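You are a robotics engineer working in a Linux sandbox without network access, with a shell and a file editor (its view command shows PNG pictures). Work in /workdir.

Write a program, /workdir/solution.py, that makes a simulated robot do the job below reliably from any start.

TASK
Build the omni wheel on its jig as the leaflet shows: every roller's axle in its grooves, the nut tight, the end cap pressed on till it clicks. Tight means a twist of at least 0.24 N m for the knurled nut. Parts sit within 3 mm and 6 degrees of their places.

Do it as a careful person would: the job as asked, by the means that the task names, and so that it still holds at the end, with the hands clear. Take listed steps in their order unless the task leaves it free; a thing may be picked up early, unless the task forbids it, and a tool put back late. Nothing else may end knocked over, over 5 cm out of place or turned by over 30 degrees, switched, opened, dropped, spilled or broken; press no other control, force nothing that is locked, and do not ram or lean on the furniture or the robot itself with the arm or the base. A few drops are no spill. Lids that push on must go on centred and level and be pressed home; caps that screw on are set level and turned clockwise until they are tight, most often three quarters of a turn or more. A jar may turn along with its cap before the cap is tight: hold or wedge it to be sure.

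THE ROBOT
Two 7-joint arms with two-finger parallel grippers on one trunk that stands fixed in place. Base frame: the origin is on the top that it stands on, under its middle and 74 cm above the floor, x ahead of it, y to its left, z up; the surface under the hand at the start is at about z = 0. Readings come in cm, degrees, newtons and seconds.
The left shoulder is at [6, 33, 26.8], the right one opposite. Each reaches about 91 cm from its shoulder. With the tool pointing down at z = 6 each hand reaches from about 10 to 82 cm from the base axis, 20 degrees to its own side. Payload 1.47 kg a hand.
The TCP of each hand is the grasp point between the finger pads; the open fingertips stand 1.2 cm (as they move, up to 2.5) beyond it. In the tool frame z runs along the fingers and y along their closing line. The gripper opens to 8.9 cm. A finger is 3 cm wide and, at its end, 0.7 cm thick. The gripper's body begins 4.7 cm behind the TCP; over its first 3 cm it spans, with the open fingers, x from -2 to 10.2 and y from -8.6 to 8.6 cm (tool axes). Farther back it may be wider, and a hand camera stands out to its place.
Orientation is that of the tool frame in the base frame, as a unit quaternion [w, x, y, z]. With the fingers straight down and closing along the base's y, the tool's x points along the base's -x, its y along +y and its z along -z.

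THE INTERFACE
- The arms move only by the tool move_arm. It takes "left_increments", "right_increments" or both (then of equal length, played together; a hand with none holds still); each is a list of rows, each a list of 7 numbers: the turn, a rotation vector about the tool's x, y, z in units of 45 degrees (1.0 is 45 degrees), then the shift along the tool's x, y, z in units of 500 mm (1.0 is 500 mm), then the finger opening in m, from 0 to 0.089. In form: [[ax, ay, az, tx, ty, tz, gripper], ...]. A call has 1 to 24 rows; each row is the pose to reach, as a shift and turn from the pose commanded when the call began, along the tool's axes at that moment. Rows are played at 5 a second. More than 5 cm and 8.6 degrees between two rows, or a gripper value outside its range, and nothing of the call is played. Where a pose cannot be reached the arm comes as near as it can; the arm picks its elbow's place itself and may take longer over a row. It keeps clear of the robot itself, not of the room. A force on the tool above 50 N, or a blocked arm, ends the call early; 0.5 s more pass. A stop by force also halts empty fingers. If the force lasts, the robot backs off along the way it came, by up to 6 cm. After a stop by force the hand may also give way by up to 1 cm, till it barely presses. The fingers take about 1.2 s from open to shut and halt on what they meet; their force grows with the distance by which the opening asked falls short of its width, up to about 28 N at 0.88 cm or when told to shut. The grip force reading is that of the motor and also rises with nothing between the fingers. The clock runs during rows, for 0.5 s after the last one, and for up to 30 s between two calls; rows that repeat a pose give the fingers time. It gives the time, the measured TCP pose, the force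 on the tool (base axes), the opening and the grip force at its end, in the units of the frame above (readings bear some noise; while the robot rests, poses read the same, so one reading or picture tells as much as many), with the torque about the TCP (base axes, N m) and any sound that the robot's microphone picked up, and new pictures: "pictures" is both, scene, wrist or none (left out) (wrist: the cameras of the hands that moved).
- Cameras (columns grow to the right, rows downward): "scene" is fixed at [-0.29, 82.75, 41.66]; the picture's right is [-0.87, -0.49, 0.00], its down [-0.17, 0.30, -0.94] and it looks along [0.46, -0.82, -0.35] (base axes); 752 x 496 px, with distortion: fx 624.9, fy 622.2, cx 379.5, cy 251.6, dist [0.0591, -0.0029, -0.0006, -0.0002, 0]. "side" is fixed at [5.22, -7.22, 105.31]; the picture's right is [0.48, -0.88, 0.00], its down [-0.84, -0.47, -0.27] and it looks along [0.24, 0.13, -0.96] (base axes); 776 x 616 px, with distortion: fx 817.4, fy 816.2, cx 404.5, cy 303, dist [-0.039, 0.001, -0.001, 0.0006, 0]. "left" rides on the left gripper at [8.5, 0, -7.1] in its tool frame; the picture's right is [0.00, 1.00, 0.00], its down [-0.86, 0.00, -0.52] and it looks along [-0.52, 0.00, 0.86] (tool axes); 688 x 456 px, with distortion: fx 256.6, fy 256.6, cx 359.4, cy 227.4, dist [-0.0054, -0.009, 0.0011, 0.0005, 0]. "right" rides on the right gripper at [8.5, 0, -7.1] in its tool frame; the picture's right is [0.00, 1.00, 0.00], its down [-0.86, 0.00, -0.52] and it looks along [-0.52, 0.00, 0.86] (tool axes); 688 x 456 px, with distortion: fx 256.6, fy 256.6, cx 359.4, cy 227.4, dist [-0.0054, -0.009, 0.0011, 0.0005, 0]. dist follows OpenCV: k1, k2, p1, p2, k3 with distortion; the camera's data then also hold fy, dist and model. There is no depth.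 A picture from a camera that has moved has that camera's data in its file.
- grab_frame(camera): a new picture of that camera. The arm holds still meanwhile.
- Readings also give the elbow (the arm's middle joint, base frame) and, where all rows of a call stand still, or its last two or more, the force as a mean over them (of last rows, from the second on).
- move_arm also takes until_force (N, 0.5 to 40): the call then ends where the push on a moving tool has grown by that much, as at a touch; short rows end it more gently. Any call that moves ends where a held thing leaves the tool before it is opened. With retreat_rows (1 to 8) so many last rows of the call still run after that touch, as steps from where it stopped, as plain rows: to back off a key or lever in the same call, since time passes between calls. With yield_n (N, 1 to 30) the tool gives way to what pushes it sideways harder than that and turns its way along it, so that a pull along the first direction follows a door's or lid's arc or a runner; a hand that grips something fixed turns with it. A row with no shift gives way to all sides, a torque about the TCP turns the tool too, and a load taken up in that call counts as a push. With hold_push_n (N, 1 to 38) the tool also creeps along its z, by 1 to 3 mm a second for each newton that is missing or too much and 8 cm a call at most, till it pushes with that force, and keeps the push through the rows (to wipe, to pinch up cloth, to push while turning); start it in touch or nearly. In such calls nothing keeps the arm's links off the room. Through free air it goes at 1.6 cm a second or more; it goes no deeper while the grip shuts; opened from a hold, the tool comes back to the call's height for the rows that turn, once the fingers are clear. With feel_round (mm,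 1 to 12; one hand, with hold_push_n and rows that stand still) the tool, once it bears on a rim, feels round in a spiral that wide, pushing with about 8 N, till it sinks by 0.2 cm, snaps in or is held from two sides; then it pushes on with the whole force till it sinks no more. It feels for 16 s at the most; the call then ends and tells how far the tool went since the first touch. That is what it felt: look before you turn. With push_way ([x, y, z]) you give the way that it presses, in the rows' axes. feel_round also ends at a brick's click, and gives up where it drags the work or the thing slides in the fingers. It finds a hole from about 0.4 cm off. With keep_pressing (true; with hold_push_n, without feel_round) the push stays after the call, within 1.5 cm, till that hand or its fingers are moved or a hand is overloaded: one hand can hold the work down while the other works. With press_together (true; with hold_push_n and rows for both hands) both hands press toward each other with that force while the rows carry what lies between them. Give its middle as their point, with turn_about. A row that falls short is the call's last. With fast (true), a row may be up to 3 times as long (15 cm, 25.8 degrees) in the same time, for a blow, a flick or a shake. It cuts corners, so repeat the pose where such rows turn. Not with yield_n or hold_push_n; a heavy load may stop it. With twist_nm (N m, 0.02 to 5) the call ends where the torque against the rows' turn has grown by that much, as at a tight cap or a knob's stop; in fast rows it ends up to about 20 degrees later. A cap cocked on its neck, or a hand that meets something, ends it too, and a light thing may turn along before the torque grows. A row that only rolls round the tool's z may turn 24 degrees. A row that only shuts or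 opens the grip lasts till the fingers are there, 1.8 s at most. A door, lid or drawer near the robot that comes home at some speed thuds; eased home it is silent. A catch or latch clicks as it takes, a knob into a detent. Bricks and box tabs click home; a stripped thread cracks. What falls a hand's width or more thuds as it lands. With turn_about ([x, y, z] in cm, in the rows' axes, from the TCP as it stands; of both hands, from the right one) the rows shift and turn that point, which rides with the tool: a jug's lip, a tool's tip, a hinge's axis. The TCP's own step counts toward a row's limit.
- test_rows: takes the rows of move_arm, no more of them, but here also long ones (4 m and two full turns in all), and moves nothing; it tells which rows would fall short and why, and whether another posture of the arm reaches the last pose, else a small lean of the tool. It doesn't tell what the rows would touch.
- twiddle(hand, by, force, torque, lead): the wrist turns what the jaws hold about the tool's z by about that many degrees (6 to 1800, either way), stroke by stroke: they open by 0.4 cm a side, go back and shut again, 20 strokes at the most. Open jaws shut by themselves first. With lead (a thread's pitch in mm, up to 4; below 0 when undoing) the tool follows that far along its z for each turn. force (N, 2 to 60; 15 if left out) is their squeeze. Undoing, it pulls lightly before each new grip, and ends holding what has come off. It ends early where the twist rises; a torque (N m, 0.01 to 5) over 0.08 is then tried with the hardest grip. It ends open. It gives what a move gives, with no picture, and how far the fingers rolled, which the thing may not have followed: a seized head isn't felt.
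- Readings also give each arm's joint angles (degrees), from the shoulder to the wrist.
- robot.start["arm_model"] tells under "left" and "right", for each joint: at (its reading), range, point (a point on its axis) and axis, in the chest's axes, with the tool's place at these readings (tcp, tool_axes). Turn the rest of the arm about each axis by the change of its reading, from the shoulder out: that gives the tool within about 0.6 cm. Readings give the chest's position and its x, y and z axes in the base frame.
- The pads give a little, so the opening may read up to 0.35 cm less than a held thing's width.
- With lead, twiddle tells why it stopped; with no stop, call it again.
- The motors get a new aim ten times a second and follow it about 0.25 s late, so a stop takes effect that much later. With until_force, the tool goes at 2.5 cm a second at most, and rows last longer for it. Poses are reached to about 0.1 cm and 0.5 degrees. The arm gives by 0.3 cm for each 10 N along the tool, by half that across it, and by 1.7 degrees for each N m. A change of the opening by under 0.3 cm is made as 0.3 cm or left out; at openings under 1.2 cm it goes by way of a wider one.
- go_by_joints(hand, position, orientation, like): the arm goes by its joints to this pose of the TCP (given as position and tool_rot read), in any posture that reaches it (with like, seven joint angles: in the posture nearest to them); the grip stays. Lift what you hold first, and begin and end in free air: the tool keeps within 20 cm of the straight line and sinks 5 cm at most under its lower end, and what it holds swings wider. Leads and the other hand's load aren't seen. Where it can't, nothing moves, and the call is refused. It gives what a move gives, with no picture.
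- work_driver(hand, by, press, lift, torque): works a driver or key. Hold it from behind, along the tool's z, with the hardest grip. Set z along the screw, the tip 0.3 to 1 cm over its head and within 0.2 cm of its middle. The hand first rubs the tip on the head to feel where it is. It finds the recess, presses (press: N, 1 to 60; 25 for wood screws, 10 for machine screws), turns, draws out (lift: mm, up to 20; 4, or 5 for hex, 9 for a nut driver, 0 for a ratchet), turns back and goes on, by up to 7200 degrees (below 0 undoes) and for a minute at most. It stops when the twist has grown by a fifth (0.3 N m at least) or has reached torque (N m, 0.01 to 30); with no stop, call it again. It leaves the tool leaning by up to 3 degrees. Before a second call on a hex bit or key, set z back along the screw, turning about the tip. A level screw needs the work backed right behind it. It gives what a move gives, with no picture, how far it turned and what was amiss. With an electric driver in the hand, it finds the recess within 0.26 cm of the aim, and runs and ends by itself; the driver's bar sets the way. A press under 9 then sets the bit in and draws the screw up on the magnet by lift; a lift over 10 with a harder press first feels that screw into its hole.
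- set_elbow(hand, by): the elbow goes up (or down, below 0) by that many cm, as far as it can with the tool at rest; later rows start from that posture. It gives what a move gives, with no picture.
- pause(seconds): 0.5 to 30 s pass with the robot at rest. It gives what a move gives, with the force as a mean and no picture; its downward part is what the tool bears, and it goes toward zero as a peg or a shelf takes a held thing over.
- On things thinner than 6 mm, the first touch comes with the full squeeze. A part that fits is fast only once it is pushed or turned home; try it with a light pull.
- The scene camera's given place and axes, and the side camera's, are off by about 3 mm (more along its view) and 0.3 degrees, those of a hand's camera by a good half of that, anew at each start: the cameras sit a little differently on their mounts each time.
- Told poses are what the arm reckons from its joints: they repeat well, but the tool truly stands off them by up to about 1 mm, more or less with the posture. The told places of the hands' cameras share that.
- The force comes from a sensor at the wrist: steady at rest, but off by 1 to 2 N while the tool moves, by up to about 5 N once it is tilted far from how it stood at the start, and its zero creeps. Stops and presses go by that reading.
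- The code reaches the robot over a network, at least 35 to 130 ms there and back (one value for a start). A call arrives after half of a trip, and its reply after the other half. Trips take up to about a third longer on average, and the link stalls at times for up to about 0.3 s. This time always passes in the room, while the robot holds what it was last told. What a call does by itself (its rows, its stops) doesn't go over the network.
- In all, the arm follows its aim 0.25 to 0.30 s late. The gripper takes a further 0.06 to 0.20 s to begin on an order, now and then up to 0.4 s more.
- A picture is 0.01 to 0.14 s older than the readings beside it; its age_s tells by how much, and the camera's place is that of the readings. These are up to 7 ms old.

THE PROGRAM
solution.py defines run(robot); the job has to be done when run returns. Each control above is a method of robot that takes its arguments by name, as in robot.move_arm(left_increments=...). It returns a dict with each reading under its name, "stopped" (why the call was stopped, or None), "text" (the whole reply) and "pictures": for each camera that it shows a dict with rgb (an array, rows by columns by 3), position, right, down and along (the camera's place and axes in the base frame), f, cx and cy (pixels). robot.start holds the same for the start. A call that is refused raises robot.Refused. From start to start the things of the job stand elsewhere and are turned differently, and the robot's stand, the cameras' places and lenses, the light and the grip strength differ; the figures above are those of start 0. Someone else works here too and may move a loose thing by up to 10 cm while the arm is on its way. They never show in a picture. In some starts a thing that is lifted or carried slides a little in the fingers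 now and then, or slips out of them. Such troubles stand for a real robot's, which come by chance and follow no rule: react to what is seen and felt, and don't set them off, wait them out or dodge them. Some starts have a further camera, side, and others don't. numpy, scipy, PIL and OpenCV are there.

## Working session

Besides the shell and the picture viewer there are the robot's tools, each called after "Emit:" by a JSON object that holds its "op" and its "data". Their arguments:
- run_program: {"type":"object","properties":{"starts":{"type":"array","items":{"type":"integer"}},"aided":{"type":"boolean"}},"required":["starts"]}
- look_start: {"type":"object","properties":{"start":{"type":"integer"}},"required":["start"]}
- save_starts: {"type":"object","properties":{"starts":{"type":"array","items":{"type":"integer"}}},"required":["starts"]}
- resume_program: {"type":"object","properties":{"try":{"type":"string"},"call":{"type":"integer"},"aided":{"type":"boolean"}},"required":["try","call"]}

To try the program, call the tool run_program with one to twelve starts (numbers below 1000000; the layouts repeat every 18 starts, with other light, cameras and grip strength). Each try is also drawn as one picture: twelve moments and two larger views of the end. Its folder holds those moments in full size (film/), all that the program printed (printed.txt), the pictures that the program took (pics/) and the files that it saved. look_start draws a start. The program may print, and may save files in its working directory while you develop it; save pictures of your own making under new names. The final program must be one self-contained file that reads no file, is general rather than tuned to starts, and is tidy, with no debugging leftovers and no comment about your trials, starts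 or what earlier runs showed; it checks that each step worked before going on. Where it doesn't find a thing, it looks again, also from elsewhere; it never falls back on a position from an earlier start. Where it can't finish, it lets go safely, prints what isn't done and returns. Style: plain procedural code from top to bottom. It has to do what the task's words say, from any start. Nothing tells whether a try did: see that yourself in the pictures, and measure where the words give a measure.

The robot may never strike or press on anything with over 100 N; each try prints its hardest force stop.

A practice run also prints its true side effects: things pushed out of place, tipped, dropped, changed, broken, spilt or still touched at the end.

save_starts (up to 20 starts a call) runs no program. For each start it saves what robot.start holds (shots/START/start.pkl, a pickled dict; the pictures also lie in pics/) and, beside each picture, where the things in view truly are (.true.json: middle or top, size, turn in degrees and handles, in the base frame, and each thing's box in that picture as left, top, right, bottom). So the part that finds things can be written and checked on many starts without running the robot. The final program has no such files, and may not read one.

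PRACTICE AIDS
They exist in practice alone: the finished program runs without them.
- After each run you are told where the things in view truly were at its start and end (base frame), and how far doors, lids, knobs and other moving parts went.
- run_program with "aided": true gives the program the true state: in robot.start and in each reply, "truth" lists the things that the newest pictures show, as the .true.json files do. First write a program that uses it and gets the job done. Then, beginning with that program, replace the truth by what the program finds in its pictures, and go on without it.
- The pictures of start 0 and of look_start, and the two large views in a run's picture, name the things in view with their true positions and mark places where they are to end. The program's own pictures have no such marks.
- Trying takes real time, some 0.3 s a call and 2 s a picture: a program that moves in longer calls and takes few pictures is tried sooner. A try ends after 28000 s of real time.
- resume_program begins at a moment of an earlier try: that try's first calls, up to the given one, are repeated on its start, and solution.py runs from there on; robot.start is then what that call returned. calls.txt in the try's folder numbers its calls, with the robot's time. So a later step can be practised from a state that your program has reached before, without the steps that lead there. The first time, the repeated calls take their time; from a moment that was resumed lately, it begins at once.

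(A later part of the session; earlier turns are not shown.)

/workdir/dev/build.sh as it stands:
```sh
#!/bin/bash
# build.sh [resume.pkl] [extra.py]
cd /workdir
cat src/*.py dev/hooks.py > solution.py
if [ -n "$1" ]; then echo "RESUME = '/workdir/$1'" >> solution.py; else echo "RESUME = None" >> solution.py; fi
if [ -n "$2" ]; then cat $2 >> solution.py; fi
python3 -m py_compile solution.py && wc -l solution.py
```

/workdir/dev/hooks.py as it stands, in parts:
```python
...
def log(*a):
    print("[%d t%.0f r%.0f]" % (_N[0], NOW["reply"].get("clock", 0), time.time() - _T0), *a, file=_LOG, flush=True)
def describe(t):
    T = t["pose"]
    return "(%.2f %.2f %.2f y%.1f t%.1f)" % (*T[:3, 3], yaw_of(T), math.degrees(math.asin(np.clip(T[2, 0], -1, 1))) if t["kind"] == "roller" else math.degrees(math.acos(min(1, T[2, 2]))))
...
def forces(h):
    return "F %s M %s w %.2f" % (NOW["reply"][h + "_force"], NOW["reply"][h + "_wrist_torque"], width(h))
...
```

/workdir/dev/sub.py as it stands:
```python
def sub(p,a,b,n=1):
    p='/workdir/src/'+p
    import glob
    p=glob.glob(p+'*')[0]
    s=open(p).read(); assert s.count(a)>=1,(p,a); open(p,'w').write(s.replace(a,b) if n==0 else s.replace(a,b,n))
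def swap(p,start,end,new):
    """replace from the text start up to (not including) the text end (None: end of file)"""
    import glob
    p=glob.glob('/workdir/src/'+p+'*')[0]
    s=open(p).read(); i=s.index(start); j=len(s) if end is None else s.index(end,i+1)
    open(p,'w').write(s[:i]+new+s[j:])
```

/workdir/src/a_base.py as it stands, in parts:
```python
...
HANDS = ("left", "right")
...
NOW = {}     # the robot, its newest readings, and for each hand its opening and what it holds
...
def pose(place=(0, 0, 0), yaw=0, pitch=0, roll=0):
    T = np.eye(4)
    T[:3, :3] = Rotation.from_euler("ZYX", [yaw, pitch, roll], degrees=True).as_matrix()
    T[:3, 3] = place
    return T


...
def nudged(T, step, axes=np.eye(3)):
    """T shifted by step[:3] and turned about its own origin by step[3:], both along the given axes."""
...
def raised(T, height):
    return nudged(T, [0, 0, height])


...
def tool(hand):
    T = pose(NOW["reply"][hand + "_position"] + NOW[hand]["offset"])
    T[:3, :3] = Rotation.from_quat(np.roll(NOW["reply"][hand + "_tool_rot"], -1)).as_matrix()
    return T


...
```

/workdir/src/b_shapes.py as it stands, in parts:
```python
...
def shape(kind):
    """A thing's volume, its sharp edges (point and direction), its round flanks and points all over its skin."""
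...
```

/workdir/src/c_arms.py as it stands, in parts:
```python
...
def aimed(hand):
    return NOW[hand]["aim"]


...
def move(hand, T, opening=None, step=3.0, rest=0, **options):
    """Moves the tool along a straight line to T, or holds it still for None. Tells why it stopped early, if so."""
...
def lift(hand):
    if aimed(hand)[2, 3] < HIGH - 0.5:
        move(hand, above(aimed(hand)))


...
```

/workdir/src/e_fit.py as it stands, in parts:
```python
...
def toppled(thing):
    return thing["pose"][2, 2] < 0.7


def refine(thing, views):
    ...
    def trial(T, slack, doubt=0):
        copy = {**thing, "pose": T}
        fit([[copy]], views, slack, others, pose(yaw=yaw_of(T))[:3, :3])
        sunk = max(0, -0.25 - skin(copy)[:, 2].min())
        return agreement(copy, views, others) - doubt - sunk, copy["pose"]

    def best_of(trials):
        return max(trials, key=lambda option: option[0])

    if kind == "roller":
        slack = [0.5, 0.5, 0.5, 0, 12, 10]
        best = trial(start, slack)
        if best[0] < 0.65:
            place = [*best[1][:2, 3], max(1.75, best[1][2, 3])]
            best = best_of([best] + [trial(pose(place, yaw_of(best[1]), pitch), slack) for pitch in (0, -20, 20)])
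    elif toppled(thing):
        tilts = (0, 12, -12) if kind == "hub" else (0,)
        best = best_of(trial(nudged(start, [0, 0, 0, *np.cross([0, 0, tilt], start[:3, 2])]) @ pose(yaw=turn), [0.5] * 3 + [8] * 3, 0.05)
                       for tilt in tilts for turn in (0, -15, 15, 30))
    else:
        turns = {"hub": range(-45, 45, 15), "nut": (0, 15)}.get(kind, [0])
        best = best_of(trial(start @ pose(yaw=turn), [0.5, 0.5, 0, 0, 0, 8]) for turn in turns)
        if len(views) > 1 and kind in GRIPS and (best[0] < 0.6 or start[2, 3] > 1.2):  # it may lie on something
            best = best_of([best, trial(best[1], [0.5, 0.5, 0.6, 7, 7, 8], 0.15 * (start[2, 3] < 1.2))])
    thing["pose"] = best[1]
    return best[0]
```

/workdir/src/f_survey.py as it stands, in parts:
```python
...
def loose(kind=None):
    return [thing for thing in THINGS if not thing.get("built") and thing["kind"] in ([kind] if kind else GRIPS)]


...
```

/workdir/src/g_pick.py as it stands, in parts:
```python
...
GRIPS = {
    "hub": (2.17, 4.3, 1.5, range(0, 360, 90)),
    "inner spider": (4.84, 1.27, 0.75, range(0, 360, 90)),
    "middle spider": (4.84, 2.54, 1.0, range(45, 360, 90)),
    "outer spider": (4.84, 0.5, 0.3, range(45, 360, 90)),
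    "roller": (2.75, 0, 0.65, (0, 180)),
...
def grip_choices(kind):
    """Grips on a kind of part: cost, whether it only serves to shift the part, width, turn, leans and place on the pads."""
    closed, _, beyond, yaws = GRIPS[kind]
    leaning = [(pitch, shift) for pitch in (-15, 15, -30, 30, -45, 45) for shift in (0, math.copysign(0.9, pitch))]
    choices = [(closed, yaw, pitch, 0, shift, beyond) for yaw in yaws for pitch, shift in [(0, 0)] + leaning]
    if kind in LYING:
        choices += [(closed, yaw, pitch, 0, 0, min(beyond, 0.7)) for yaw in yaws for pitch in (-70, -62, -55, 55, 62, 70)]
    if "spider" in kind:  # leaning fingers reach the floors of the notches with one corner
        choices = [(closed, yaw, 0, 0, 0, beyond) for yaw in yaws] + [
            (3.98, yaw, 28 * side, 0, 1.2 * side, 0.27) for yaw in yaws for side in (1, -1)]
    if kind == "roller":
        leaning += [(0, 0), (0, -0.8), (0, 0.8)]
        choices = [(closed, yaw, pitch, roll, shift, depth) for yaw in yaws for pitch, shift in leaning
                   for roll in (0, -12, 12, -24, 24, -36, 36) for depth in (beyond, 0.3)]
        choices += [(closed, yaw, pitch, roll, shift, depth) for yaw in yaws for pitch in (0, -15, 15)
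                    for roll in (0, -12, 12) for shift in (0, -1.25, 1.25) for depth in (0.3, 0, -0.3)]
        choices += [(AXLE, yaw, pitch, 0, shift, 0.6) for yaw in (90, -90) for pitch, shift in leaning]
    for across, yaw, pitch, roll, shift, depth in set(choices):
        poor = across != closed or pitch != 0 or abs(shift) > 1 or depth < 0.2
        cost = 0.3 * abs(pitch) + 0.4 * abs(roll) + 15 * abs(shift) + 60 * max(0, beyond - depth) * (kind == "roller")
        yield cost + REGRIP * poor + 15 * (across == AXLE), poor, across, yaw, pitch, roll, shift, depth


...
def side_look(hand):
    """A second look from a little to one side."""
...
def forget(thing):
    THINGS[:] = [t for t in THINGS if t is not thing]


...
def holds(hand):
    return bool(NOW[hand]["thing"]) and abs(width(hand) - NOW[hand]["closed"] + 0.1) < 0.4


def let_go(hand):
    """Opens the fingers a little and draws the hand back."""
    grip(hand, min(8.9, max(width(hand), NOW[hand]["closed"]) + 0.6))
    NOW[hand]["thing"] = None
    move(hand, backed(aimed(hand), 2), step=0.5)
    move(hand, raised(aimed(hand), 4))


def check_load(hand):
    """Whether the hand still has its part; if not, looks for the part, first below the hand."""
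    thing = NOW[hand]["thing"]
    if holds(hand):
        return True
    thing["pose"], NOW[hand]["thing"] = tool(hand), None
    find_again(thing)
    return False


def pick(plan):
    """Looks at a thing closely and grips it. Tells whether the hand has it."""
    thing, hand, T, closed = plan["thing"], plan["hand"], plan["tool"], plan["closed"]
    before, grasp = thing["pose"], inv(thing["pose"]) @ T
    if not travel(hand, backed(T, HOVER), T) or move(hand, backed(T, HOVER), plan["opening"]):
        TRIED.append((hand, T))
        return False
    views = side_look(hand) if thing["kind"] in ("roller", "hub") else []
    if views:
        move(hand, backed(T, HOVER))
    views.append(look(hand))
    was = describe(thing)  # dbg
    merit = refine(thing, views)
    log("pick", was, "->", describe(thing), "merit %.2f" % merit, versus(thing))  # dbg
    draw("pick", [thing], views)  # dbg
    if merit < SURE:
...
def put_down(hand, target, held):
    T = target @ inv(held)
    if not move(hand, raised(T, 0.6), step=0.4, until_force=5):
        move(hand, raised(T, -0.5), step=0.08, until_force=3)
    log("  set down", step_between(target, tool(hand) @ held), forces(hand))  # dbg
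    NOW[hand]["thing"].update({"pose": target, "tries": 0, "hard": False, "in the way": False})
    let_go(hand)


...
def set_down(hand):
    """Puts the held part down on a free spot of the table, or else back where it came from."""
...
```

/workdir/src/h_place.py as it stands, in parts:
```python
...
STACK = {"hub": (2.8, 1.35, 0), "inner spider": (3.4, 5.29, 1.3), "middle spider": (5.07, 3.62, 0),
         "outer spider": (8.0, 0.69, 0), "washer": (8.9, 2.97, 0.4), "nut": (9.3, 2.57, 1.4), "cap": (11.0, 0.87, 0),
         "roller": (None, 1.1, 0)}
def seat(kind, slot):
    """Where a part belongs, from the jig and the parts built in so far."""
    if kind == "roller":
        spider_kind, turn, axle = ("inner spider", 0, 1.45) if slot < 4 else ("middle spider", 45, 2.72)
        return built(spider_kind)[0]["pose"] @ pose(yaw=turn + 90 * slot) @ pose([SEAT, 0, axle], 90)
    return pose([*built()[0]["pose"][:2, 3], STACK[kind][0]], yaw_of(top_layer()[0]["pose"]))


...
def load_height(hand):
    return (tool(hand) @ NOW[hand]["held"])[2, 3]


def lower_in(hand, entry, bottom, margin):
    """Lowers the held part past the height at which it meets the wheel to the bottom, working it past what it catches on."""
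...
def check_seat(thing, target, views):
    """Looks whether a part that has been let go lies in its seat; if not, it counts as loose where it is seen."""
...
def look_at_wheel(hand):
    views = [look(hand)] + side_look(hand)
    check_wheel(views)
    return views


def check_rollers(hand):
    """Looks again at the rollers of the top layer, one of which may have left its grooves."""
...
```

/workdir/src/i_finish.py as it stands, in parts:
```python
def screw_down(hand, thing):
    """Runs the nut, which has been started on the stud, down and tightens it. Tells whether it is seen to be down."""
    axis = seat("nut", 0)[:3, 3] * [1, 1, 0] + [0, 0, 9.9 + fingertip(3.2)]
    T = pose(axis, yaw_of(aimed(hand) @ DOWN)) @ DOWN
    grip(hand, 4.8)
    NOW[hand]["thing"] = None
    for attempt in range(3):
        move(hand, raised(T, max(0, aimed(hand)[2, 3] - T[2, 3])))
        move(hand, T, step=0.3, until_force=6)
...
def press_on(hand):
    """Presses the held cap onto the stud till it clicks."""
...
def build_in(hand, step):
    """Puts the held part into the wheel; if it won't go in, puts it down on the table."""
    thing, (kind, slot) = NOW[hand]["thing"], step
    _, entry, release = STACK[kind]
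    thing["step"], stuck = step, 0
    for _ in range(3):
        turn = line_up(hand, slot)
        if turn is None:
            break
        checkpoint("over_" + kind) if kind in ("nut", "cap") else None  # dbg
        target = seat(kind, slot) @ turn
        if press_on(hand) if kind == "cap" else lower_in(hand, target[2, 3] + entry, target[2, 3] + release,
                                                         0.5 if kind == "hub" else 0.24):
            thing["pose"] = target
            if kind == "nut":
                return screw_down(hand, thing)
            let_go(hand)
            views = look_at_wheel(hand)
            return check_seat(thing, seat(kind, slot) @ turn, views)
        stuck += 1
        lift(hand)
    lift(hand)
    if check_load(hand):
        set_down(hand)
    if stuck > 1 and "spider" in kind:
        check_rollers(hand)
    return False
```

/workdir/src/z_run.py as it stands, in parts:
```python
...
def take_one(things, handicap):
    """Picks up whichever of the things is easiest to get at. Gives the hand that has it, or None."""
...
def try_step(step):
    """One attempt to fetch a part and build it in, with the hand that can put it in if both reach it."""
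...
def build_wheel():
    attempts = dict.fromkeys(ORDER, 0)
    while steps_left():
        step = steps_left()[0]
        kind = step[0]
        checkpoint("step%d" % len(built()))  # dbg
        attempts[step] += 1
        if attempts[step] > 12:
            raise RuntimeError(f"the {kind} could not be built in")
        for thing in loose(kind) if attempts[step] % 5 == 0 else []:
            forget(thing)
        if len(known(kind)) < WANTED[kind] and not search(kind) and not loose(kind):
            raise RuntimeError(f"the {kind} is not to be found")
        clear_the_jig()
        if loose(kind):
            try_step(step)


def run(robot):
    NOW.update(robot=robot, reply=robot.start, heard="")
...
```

View /workdir/pics/a.png

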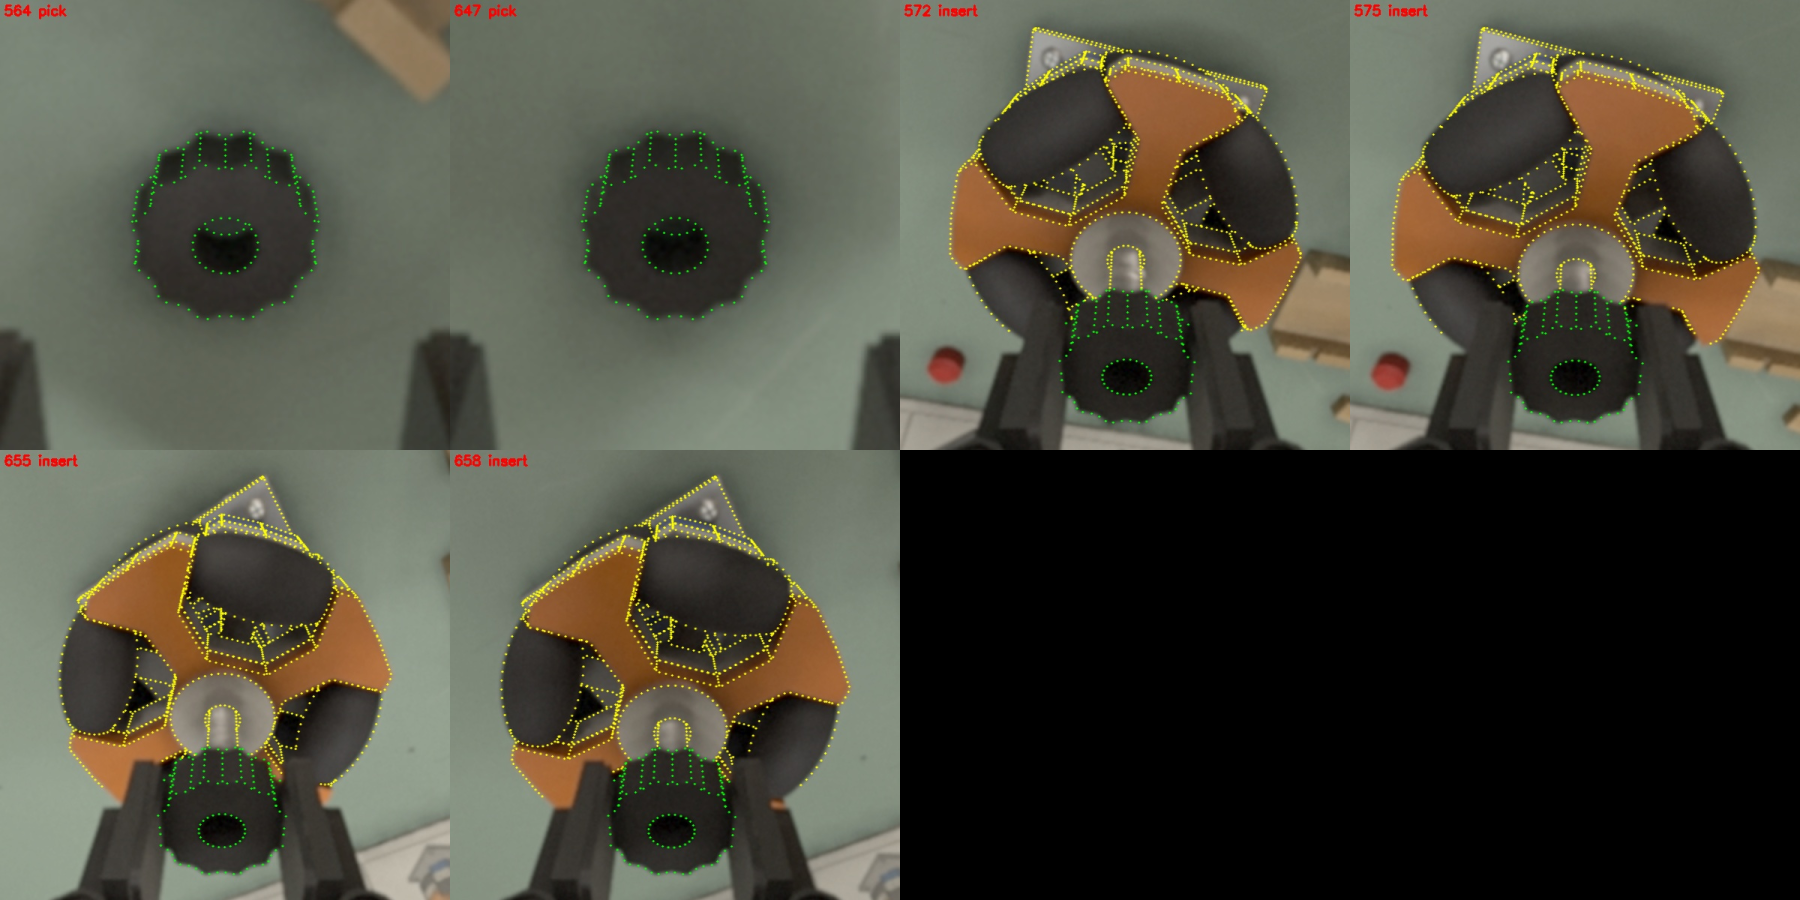

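```bash
cd /workdir && grep "checkpoint over_nut" runs/023_start43/log.txt runs/028_start43/log.txt; cat > /tmp/x.py <<'EOF'
def build_wheel():
    hand=[h for h in HANDS if NOW[h]["thing"]][0]
    for k in range(6):
        s=move(hand,raised(aimed(hand),-1.5 if k==0 else -0.35),step=0.08,until_force=4)
        print("h %.2f"%(load_height(hand)-9.3),bool(s),forces(hand))
        if s: break
    move(hand,raised(aimed(hand),4),step=0.3,until_force=6)
    print("h %.2f"%(load_height(hand)-9.3),forces(hand))
    NOW[hand]["thing"]=None
def park(*a): return True
EOF
dev/build.sh runs/023_start43/c577.pkl /tmp/x.py; ls runs/023_start43/c5*.pkl runs/028_start43/c6*.pkl
```

```text
runs/023_start43/log.txt:[577 t1039 r1105] checkpoint over_nut
runs/028_start43/log.txt:[660 t1192 r1413] checkpoint over_nut
1706 solution.py
runs/023_start43/c510.pkl
runs/023_start43/c533.pkl
runs/023_start43/c560.pkl
runs/023_start43/c577.pkl
runs/023_start43/c589.pkl
runs/028_start43/c624.pkl
runs/028_start43/c643.pkl
runs/028_start43/c660.pkl
```

Emit:
{"op": "resume_program", "data": {"try": "023_start43", "call": 577, "aided": true}}

```text
start 43: the program ran to its end; ended at 1027 s after 2 calls; force stops 0; side effects: ow nut is still touched; picture: runs/029_start43/film.png
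truly, at the start (base frame, cm): drive hub middle [39.7, 2.9, 4.5], turned 81.0 degrees; inner spider middle [18.3, -5.5, 0.8], turned -17.0 degrees; middle spider middle [40.0, -11.9, 1.5], turned -88.0 degrees; outer spider middle [47.0, -28.8, 0.5], turned -63.0 degrees; clamp washer middle [42.8, 26.4, 1.2], turned -101.0 degrees; roller middle [6.8, 15.8, 1.4], turned 111.0 degrees; roller middle [24.9, 29.8, 2.0], turned -91.0 degrees; roller middle [24.8, 25.2, 2.0], turned -91.0 degrees; roller middle [25.1, 12.8, 1.4], turned -91.0 degrees; roller middle [41.1, 13.1, 1.4], turned 82.0 degrees; roller middle [32.5, 12.8, 1.4], turned -101.0 degrees; roller middle [22.3, 10.6, 1.7], turned -93.0 degrees; roller middle [15.0, 6.0, 1.4], turned -158.0 degrees; knurled nut middle [42.2, 34.9, 0.7], turned -63.0 degrees; end cap middle [44.7, -2.6, 0.8], turned -95.0 degrees; washer rest middle [42.8, 26.4, 0.9], turned -101.0 degrees
truly, at the end (base frame, cm): drive hub middle [29.0, 5.5, 7.3], turned 88.0 degrees; inner spider middle [29.0, 5.5, 4.2], turned -2.0 degrees; middle spider middle [40.5, -11.4, 1.5], turned -92.0 degrees; outer spider middle [31.8, -2.3, 4.1], turned -99.0 degrees; clamp washer middle [29.0, 5.5, 9.1], turned -144.0 degrees; roller middle [26.3, 8.4, 6.5], turned 138.0 degrees; roller middle [25.6, 2.4, 6.5], turned -141.0 degrees; roller middle [33.9, 5.2, 4.9], turned 178.0 degrees; roller middle [27.9, -3.6, 1.4], turned -149.0 degrees; roller middle [37.4, -4.5, 1.4], turned 121.0 degrees; roller middle [65.2, -17.6, 1.4], turned -117.0 degrees; roller middle [32.4, 8.3, 6.9], turned 55.0 degrees; roller middle [29.2, 10.3, 4.9], turned -92.0 degrees; knurled nut middle [29.0, 5.4, 16.5], turned -91.0 degrees; end cap middle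 [44.7, -2.6, 0.8], turned -95.0 degrees; roller holder middle [34.5, 26.0, 1.1], turned -90.0 degrees
h 2.45 True F [0.5, -0.5, -0.2] M [0.18, 0.14, 0.02] w 3.29
h 6.49 F [0.9, -0.7, -0.7] M [0.11, 0.12, 0.02] w 3.29
Not built in: nut, cap
```

```bash
cd /workdir && dev/build.sh runs/028_start43/c660.pkl /tmp/x.py
```

```text
1706 solution.py
```

Emit:
{"op": "resume_program", "data": {"try": "028_start43", "call": 660, "aided": true}}

```text
start 43: the program ran to its end; ended at 1205 s after 7 calls; force stops 0; side effects: ow nut is still touched; picture: runs/030_start43/film.png
truly, at the start (base frame, cm): drive hub middle [39.7, 2.9, 4.5], turned 81.0 degrees; inner spider middle [18.3, -5.5, 0.8], turned -17.0 degrees; middle spider middle [40.0, -11.9, 1.5], turned -88.0 degrees; outer spider middle [47.0, -28.8, 0.5], turned -63.0 degrees; clamp washer middle [42.8, 26.4, 1.2], turned -101.0 degrees; roller middle [6.8, 15.8, 1.4], turned 111.0 degrees; roller middle [24.9, 29.8, 2.0], turned -91.0 degrees; roller middle [24.8, 25.2, 2.0], turned -91.0 degrees; roller middle [25.1, 12.8, 1.4], turned -91.0 degrees; roller middle [41.1, 13.1, 1.4], turned 82.0 degrees; roller middle [32.5, 12.8, 1.4], turned -101.0 degrees; roller middle [22.3, 10.6, 1.7], turned -93.0 degrees; roller middle [15.0, 6.0, 1.4], turned -158.0 degrees; knurled nut middle [42.2, 34.9, 0.7], turned -63.0 degrees; end cap middle [44.7, -2.6, 0.8], turned -95.0 degrees; washer rest middle [42.8, 26.4, 0.9], turned -101.0 degrees
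truly, at the end (base frame, cm): drive hub middle [29.0, 5.5, 7.3], turned 90.0 degrees; inner spider middle [29.1, 5.4, 4.2], turned 0.0 degrees; middle spider middle [29.1, 5.4, 6.5], turned -90.0 degrees; outer spider middle [29.1, 5.5, 8.5], turned -90.0 degrees; clamp washer middle [31.8, -21.9, 0.2], turned -113.0 degrees; roller middle [25.7, 8.9, 7.8], turned 135.0 degrees; roller middle [25.7, 2.0, 7.8], turned -135.0 degrees; roller middle [33.9, 5.4, 4.9], turned 180.0 degrees; roller middle [29.1, 10.3, 4.9], turned 90.0 degrees; roller middle [24.2, 5.5, 4.9], turned 0.0 degrees; roller middle [29.1, 0.6, 4.9], turned -90.0 degrees; roller middle [32.5, 8.8, 7.8], turned 45.0 degrees; roller middle [32.5, 2.0, 7.8], turned -45.0 degrees; knurled nut middle [29.1, 5.5, 13.7], turned 45.0 degrees; end cap middle [38.8, -29.8, 0.8], turned -94.0 degrees; roller holder middle [34.5, 26.0, 1.1], turned -90.0 degrees
h 1.44 False F [0.8, -0.8, 0.2] M [0.12, 0.11, 0.02] w 3.29
h 1.09 False F [0.8, -1.3, 0.3] M [0.19, 0.1, 0.02] w 3.29
h 0.68 False F [0.6, -0.8, 0.3] M [0.13, 0.07, 0.03] w 3.29
h 0.31 False F [0.5, -0.5, 0.4] M [0.08, 0.07, 0.01] w 3.29
h -0.02 False F [0.6, -0.6, 0.1] M [0.1, 0.08, 0.02] w 3.29
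h -0.34 False F [0.6, -0.4, 0.3] M [0.06, 0.07, 0.01] w 3.29
h 3.68 F [0.9, -1.0, 0.3] M [0.14, 0.12, 0.02] w 3.29
Not built in: nut, cap
```

```bash
cd /workdir && cat > /tmp/e.py <<'EOF'
exec(open('/workdir/dev/sub.py').read())
swap('e_', '    elif toppled(thing):', '        if len(views) > 1 and kind in GRIPS', '''    elif toppled(thing):
        starts = [nudged(start, [0, 0, 0, *np.cross([0, 0, tilt], start[:3, 2])]) @ pose(yaw=turn)
                  for tilt in ((0, 12, -12) if kind == "hub" else (0,)) for turn in turns]
        best = best_of(trial(T, [0.5, 0.5, 0.5, 8, 8, 8], 0.03 + 0.03 * (k > 0)) for k, T in enumerate(starts))
    else:
        best = best_of(trial(start @ pose(yaw=turn), [0.5, 0.5, 0, 0, 0, 8], 0.01 * (turn != 0)) for turn in turns)
''')
sub('e_', '''    if kind == "roller":
        slack = [0.5, 0.5, 0.5, 0, 12, 10]''', '''    turns = {"hub": (0, -15, 15, -30, 30, 45), "nut": (0, 15)}.get(kind, [0])
    if kind == "roller":
        slack = [0.5, 0.5, 0.5, 0, 12, 10]''')
sub('g_', '''        choices += [(closed, yaw, pitch, 0, 0, min(beyond, 0.7)) for yaw in yaws for pitch in (-70, -62, -55, 55, 62, 70)]
''', '''        choices += [(closed, yaw, side * pitch, 0, side * shift, min(beyond, 0.7)) for yaw in yaws for side in (1, -1)
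                    for pitch, shift in ((55, 0), (62, 0), (70, 0), (138, -0.9))]
''')
sub('g_', '''views = side_look(hand) if thing["kind"] in ("roller", "hub") else []''', '''views = side_look(hand) if thing["kind"] in ("roller", "hub") or toppled(thing) else []''')
sub('g_', '''    NOW[hand]["thing"].update({"pose": target, "tries": 0, "hard": False, "in the way": False})
''', '''    actual = T @ NOW[hand]["held"]
    NOW[hand]["thing"].update({"pose": actual if actual[2, 2] < 0.5 else target, "tries": 0, "hard": False, "in the way": False})
''')
sub('i_', '''def screw_down(hand, thing):''', '''def meets_thread(hand):
    """Lowers the nut on till it sits on the thread; the wrong way up it slides past it."""
    stopped = move(hand, raised(aimed(hand), -0.8), step=0.08, until_force=3)
    log("  thread at %.2f" % (load_height(hand) - STACK["nut"][0]), bool(stopped), forces(hand))  # dbg
    return bool(stopped) and holds(hand)


def screw_down(hand, thing):''')
swap('i_', '''        if press_on(hand) if kind''', None, '''        if kind == "cap":
            home = press_on(hand)
        else:
            home = lower_in(hand, target[2, 3] + entry, target[2, 3] + release, 0.5 if kind == "hub" else 0.24)
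        if home and (kind != "nut" or meets_thread(hand)):
            thing["pose"] = target
            if kind == "nut":
                return screw_down(hand, thing)
            let_go(hand)
            views = look_at_wheel(hand)
            return check_seat(thing, seat(kind, slot) @ turn, views)
        stuck += 1
        move(hand, raised(aimed(hand), 4), step=0.4)
    lift(hand)
    if check_load(hand):
        set_down(hand)
        if stuck > 2 and kind in ("nut", "cap"):  # it must be upside down
            thing["pose"] = thing["pose"] @ pose([0, 0, shape(kind)["high"][2] - 0.1], roll=180)
    if stuck > 1 and "spider" in kind:
        check_rollers(hand)
    return False


''')
sub('z_', '''        if attempts[step] > 12:''', '''        if attempts[step] > 15:''')
sub('z_', '''        for thing in loose(kind) if attempts[step] % 5 == 0 else []:
            forget(thing)
''', '''        for thing in [thing for thing in loose(kind) if thing.get("tries", 0) > 3]:
            forget(thing)
''')
EOF
python3 /tmp/e.py; cat > /tmp/x.py <<'EOF'
def build_wheel():
    for kind in ("nut","cap"):
        thing=loose(kind)[0]
        for _ in range(3):
            hand=take_one([thing],{})
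            if hand: set_down(hand); break
        thing["pose"] = thing["pose"] @ pose([0, 0, shape(kind)["high"][2] - 0.1], roll=180) if kind=="nut" else thing["pose"]
        if kind=="cap":
            for _ in range(1):
                # knock it over the same way: pretend that it is upside down
                thing["pose"] = thing["pose"] @ pose([0, 0, 1.59], roll=180)
        for _ in range(6):
            if not toppled(loose(kind)[0]): break
            hand=take_one(loose(kind),{})
            if hand: set_down(hand)
            log("NOW",describe(loose(kind)[0]))
        hand=take_one(loose(kind),{})
        if hand: set_down(hand)
EOF
dev/build.sh runs/023_start46/c047.pkl /tmp/x.py
```

```text
1728 solution.py
```

Emit:
{"op": "resume_program", "data": {"try": "023_start46", "call": 47, "aided": true}}

```text
start 46: the program ran to its end; ended at 392 s after 155 calls; force stops 0; side effects: none; picture: runs/031_start46/film.png
truly, at the start (base frame, cm): drive hub middle [9.1, 11.0, 4.5], turned 2.0 degrees; inner spider middle [16.3, -8.3, 0.8], turned -73.0 degrees; middle spider middle [38.3, -6.1, 1.5], turned -109.0 degrees; outer spider middle [28.7, -29.1, 0.5], turned -147.0 degrees; clamp washer middle [44.2, 27.1, 1.2], turned -90.0 degrees; roller middle [23.2, 30.2, 2.0], turned -89.0 degrees; roller middle [17.3, 3.5, 1.4], turned -78.0 degrees; roller middle [42.8, 9.6, 1.4], turned -102.0 degrees; roller middle [23.3, 16.4, 2.0], turned -89.0 degrees; roller middle [29.3, 10.0, 2.2], turned -105.0 degrees; roller middle [34.5, 28.1, 2.0], turned -86.0 degrees; roller middle [34.9, 23.5, 2.0], turned -86.0 degrees; roller middle [35.2, 18.9, 2.0], turned -86.0 degrees; knurled nut middle [14.1, 17.8, 0.7], turned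 16.0 degrees; end cap middle [36.4, 11.8, 0.8], turned 70.0 degrees; roller holder middle [34.7, 25.8, 1.1], turned -86.0 degrees
truly, at the end (base frame, cm): drive hub middle [9.1, 11.0, 4.5], turned 2.0 degrees; inner spider middle [16.3, -8.3, 0.8], turned -73.0 degrees; middle spider middle [38.3, -6.1, 1.5], turned -109.0 degrees; outer spider middle [28.7, -29.1, 0.5], turned -147.0 degrees; clamp washer middle [44.2, 27.1, 1.2], turned -90.0 degrees; roller middle [23.2, 30.2, 2.0], turned -89.0 degrees; roller middle [17.3, 3.5, 1.4], turned -78.0 degrees; roller middle [42.8, 9.6, 1.4], turned -102.0 degrees; roller middle [23.3, 16.4, 2.0], turned -89.0 degrees; roller middle [29.3, 10.0, 2.2], turned -105.0 degrees; roller middle [34.5, 28.1, 2.0], turned -86.0 degrees; roller middle [34.9, 23.5, 2.0], turned -86.0 degrees; roller middle [35.2, 18.9, 2.0], turned -86.0 degrees; knurled nut middle [28.1, -11.0, 0.7], turned -135.0 degrees; end cap middle [31.9, -17.4, 0.8], turned 7.0 degrees; roller holder middle [34.7, 25.8, 1.1], turned -86.0 degrees
Not built in: hub, inner spider, roller, roller, roller, roller, middle spider, roller, roller, roller, roller, outer spider, washer, nut, cap
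```

```bash
cd /workdir && python3 dev/ev.py '031_*' 0 999 | grep -v "spot\|aim" | cut -c1-170
```

```text
== 031_start46
47 [('jig', '(28.92 5.50 -0.00 y0.1 t0.0)'), ('tray', '(23.19 23.25 0.00 y90.7 t0.0)'), ('tray', '(34.61 25.75 0.00 y94.2 t0.0)'), ('inner spider', '(16.21 -8.30 -0.00 y1
47 plan nut (14.06 17.73 0.00 y15.5 t0.0) cost 15 right (([0. , 0. , 2.7]), ([105., 0., 0.]), 5.06, '')
51 pick (14.06 17.73 0.00 y15.5 t0.0) -> (14.06 17.73 0.00 y16.0 t0.0) merit 0.79 | true-est [0.04 0.07 -0.] dyaw 0.0 tilt 0
54 gripped F [0.2, 0.0, 0.2] M [0.01, 0.04, -0.01] w 3.27 27.4 [-0.01 -0. 0. 0.1 -0.06 0.03]
59 grip [-0.01 0.02 -0.02 0.07 -0.33 0.22] merit 0.74 0 | true-est [0.02 0.06 -0.] dyaw 0.2 tilt 0
61 set down [0. 0.02 0. 0.14 -0.02 -0.24] F [0.2, 0.1, 0.1] M [0.01, 0.01, -0.01] w 3.27
64 plan nut (28.00 -11.00 1.39 y45.0 t180.0) cost 133 right (([0.2, 0.8, -1.6]), ([-105., 42., 180.]), 5.06, 'POOR')
71 pick (28.00 -11.00 1.39 y45.0 t180.0) -> (27.99 -11.02 1.42 y44.6 t179.9) merit 0.61 | true-est [0.01 0.02 -0.02] dyaw -0.6 tilt 0
74 gripped F [0.4, 0.3, 0.8] M [0.0, 0.09, -0.05] w 3.27 22.4 [0.01 -0.01 -0.05 0.1 -0.07 -0.03]
79 grip [-0.07 0.06 -0.01 0.72 -1.53 3.7] merit 0.69 0 | true-est [-0.03 -0.04 -0.1] dyaw 1.2 tilt 84
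81 set down [0.03 -0.05 -0.06 -0.28 -0.12 0.] F [0.1, 0.1, 0.4] M [0.01, 0.08, -0.06] w 3.15
84 NOW (28.00 -11.00 1.96 y-112.6 t97.5)
84 plan nut (28.00 -11.00 1.96 y-112.6 t97.5) cost 71 right (([0.5, 1.7, 1.6]), ([75., 62., 0.]), 5.06, 'POOR')
91 pick (28.00 -11.00 1.96 y-112.6 t97.5) -> (28.20 -11.07 1.53 y-107.3 t90.0) merit 0.72 | true-est [-0.03 -0.03 0.07] dyaw 0.3 tilt 90
91 NOTE plan anew [0.2 -0.07 -0.43 -3.58 9.14 2.67] 2.0
91 NOW (28.20 -11.07 1.53 y-107.3 t90.0)
91 plan nut (28.20 -11.07 1.53 y-107.3 t90.0) cost 76 right (([0.5, 1.7, 1.6]), ([75., 62., 0.]), 5.06, 'POOR')
98 pick (28.20 -11.07 1.53 y-107.3 t90.0) -> (28.26 -11.09 1.51 y-107.4 t89.9) merit 0.73 | true-est [-0.09 -0.02 0.08] dyaw 0.4 tilt 90
101 gripped F [-0.1, -0.4, -0.3] M [0.02, -0.09, 0.09] w 3.27 22.0 [-0.03 -0.03 0.04 0.04 -0.06 0.11]
106 grip [0.05 0.01 -0.05 0.32 1.53 -0.06] merit 0.75 0 | true-est [0.03 -0.01 0.09] dyaw 0.6 tilt 160
108 set down [-0. -0. -0.13 -0.03 0.06 0.14] F [0.4, -0.3, -0.3] M [0.09, 0.09, -0.08] w 3.23
111 NOW (28.00 -11.00 0.00 y-135.0 t0.0)
111 plan nut (28.00 -11.00 0.00 y-135.0 t0.0) cost 9 left (([0. , 0. , 2.7]), ([105., 0., 0.]), 5.06, '')
116 pick (28.00 -11.00 0.00 y-135.0 t0.0) -> (28.08 -11.12 0.00 y-125.3 t0.0) merit 0.77 | true-est [0.02 0.02 -0.] dyaw 0.3 tilt 180
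119 gripped F [0.1, -0.3, 0.1] M [0.04, 0.02, 0.0] w 3.27 27.3 [-0.03 0.01 0.03 0.13 0.09 -0.01]
124 grip [0. 0.02 -0.02 0.16 0.21 0.71] merit 0.65 0 | true-est [-0.01 -0.02 0.05] dyaw 0.5 tilt 180
126 set down [0.01 -0.04 -0. 0.04 0.23 -0.04] F [-0.1, 0.2, 0.5] M [0.01, 0.0, 0.01] w 3.27
129 plan cap (36.34 11.80 0.00 y0.0 t0.0) cost 7 left (([0. , -0. , 2.9]), ([15., 0., 0.]), 3.8, '')
133 pick (36.34 11.80 0.00 y0.0 t0.0) -> (36.39 11.83 0.00 y0.0 t0.0) merit 0.83 | true-est [0.01 -0.03 -0.] dyaw -20.0 tilt 0
136 gripped F [0.0, 0.0, 0.4] M [-0.01, 0.0, 0.0] w 2.20 23.0 [-0.01 -0.01 0.03 -0.01 0.11 -0.09]
141 grip [-0.04 0.02 0.01 -0.07 -0.09 0.] merit 0.71 0 | true-est [0.01 0.01 0.06] dyaw -20.0 tilt 0
143 set down [0.02 -0.05 0. 0.33 -0.04 -0.06] F [0.3, -0.1, 0.6] M [-0.01, 0.04, 0.0] w 2.20
146 plan cap (32.00 -17.00 1.59 y0.0 t180.0) cost 117 right (([0. , -0.8, -1.5]), ([-90., -42., -180.]), 3.8, 'POOR')
154 pick (32.00 -17.00 1.59 y0.0 t180.0) -> (31.98 -17.06 1.14 y1.3 t177.7) merit 0.72 | true-est [0.01 -0.01 0.46] dyaw -21.3 tilt 0
157 gripped F [0.5, -0.5, 0.0] M [-0.02, -0.03, 0.03] w 2.20 27.6 [0. 0.24 0.24 -0.04 0.16 0.22]
162 grip [0.01 0.02 -0. -0.01 -0.3 -0.04] merit 0.79 0 | true-est [0.54 0.03 0.05] dyaw 9.0 tilt 87
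164 set down [0.03 0. -0.13 -0.07 0.09 0.01] F [-0.3, -0.1, 0.3] M [0.06, 0.03, -0.05] w 2.20
167 NOW (32.00 -17.00 1.82 y90.1 t95.7)
167 plan cap (32.00 -17.00 1.82 y90.1 t95.7) cost 72 left (([0. , -1.9, 1.7]), ([-90., 62., 0.]), 3.8, 'POOR')
169 go over: making room left 25 0
176 pick (32.00 -17.00 1.82 y90.1 t95.7) -> (33.72 -17.02 1.28 y94.8 t105.1) merit 0.34 | true-est [0.95 0.09 -0.27] dyaw 2.2 tilt 180
176 LOST cap (33.72 -17.02 1.28 y94.8 t105.1)
184 detect cap (33.83 -16.99 0.00 y0.0 t0.0) score 1.68 merit 0.85
184 detect cap (33.81 -17.03 0.34 y0.0 t1.0) score 1.51 merit 0.70
184 detect cap (34.43 -16.98 0.80 y-179.5 t72.3) score 1.46 merit 0.49
184 detect cap (33.29 -17.27 0.90 y26.1 t84.5) score 1.32 merit 0.44
184 detect cap (34.98 -17.09 1.92 y-179.1 t78.8) score 0.70 merit 0.15
184 detect cap (28.64 -29.12 -0.00 y-0.0 t0.0) score 0.67 merit 0.01
184 detect cap (38.42 -5.68 1.00 y0.0 t0.0) score 0.59 merit 0.00
184 detect cap (16.28 -8.38 1.00 y0.0 t0.0) score 0.57 merit 0.00
184 detect cap (32.91 -17.08 0.53 y3.0 t79.2) score 0.97 merit -0.04
184 detect cap (28.35 -28.74 0.63 y127.3 t93.1) score 0.63 merit -0.28
184 NOW (33.83 -16.99 0.00 y0.0 t0.0)
184 plan cap (33.83 -16.99 0.00 y0.0 t0.0) cost 8 right (([-0. , 0. , 2.9]), ([60., 0., 0.]), 3.8, '')
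187 pick (33.83 -16.99 0.00 y0.0 t0.0) -> (33.92 -16.84 0.00 y0.0 t0.0) merit 0.70 | true-est [-0.02 -0.16 -0.] dyaw 7.0 tilt 180
190 gripped F [0.3, -0.5, -0.2] M [0.1, 0.06, 0.0] w 2.20 23.9 [-0.02 0.03 -0.02 -0.1 -0.06 -0.16]
195 grip [-0.19 0. -0.09 0.24 -3.22 0.11] merit 0.57 0 | true-est [-0.14 -0.28 -0.07] dyaw 7.4 tilt 180
197 set down [0.04 -0.03 0.09 -0.26 -0.13 -0.2] F [0.1, -0.2, 0.2] M [0.05, 0.03, 0.0] w 2.20
   repeats: {}
```

```bash
cd /workdir && cat > /tmp/e.py <<'EOF'
exec(open('/workdir/dev/sub.py').read())
sub('g_', "(138, -0.9)", "(132, -0.9)")
sub('g_', '''    thing["pose"], NOW[hand]["thing"] = tool(hand), None
''', '''    thing["pose"], NOW[hand]["thing"], NOW["dropped by"] = tool(hand), None, hand
''')
sub('z_', '''        if loose(kind):
            try_step(step)
''', '''        if loose(kind):
            try_step(step)
        if "dropped by" in NOW:  # what fell may have hit the wheel
            check_rollers(NOW.pop("dropped by"))
''')
EOF
python3 /tmp/e.py; dev/build.sh
```

```text
1712 solution.py
```

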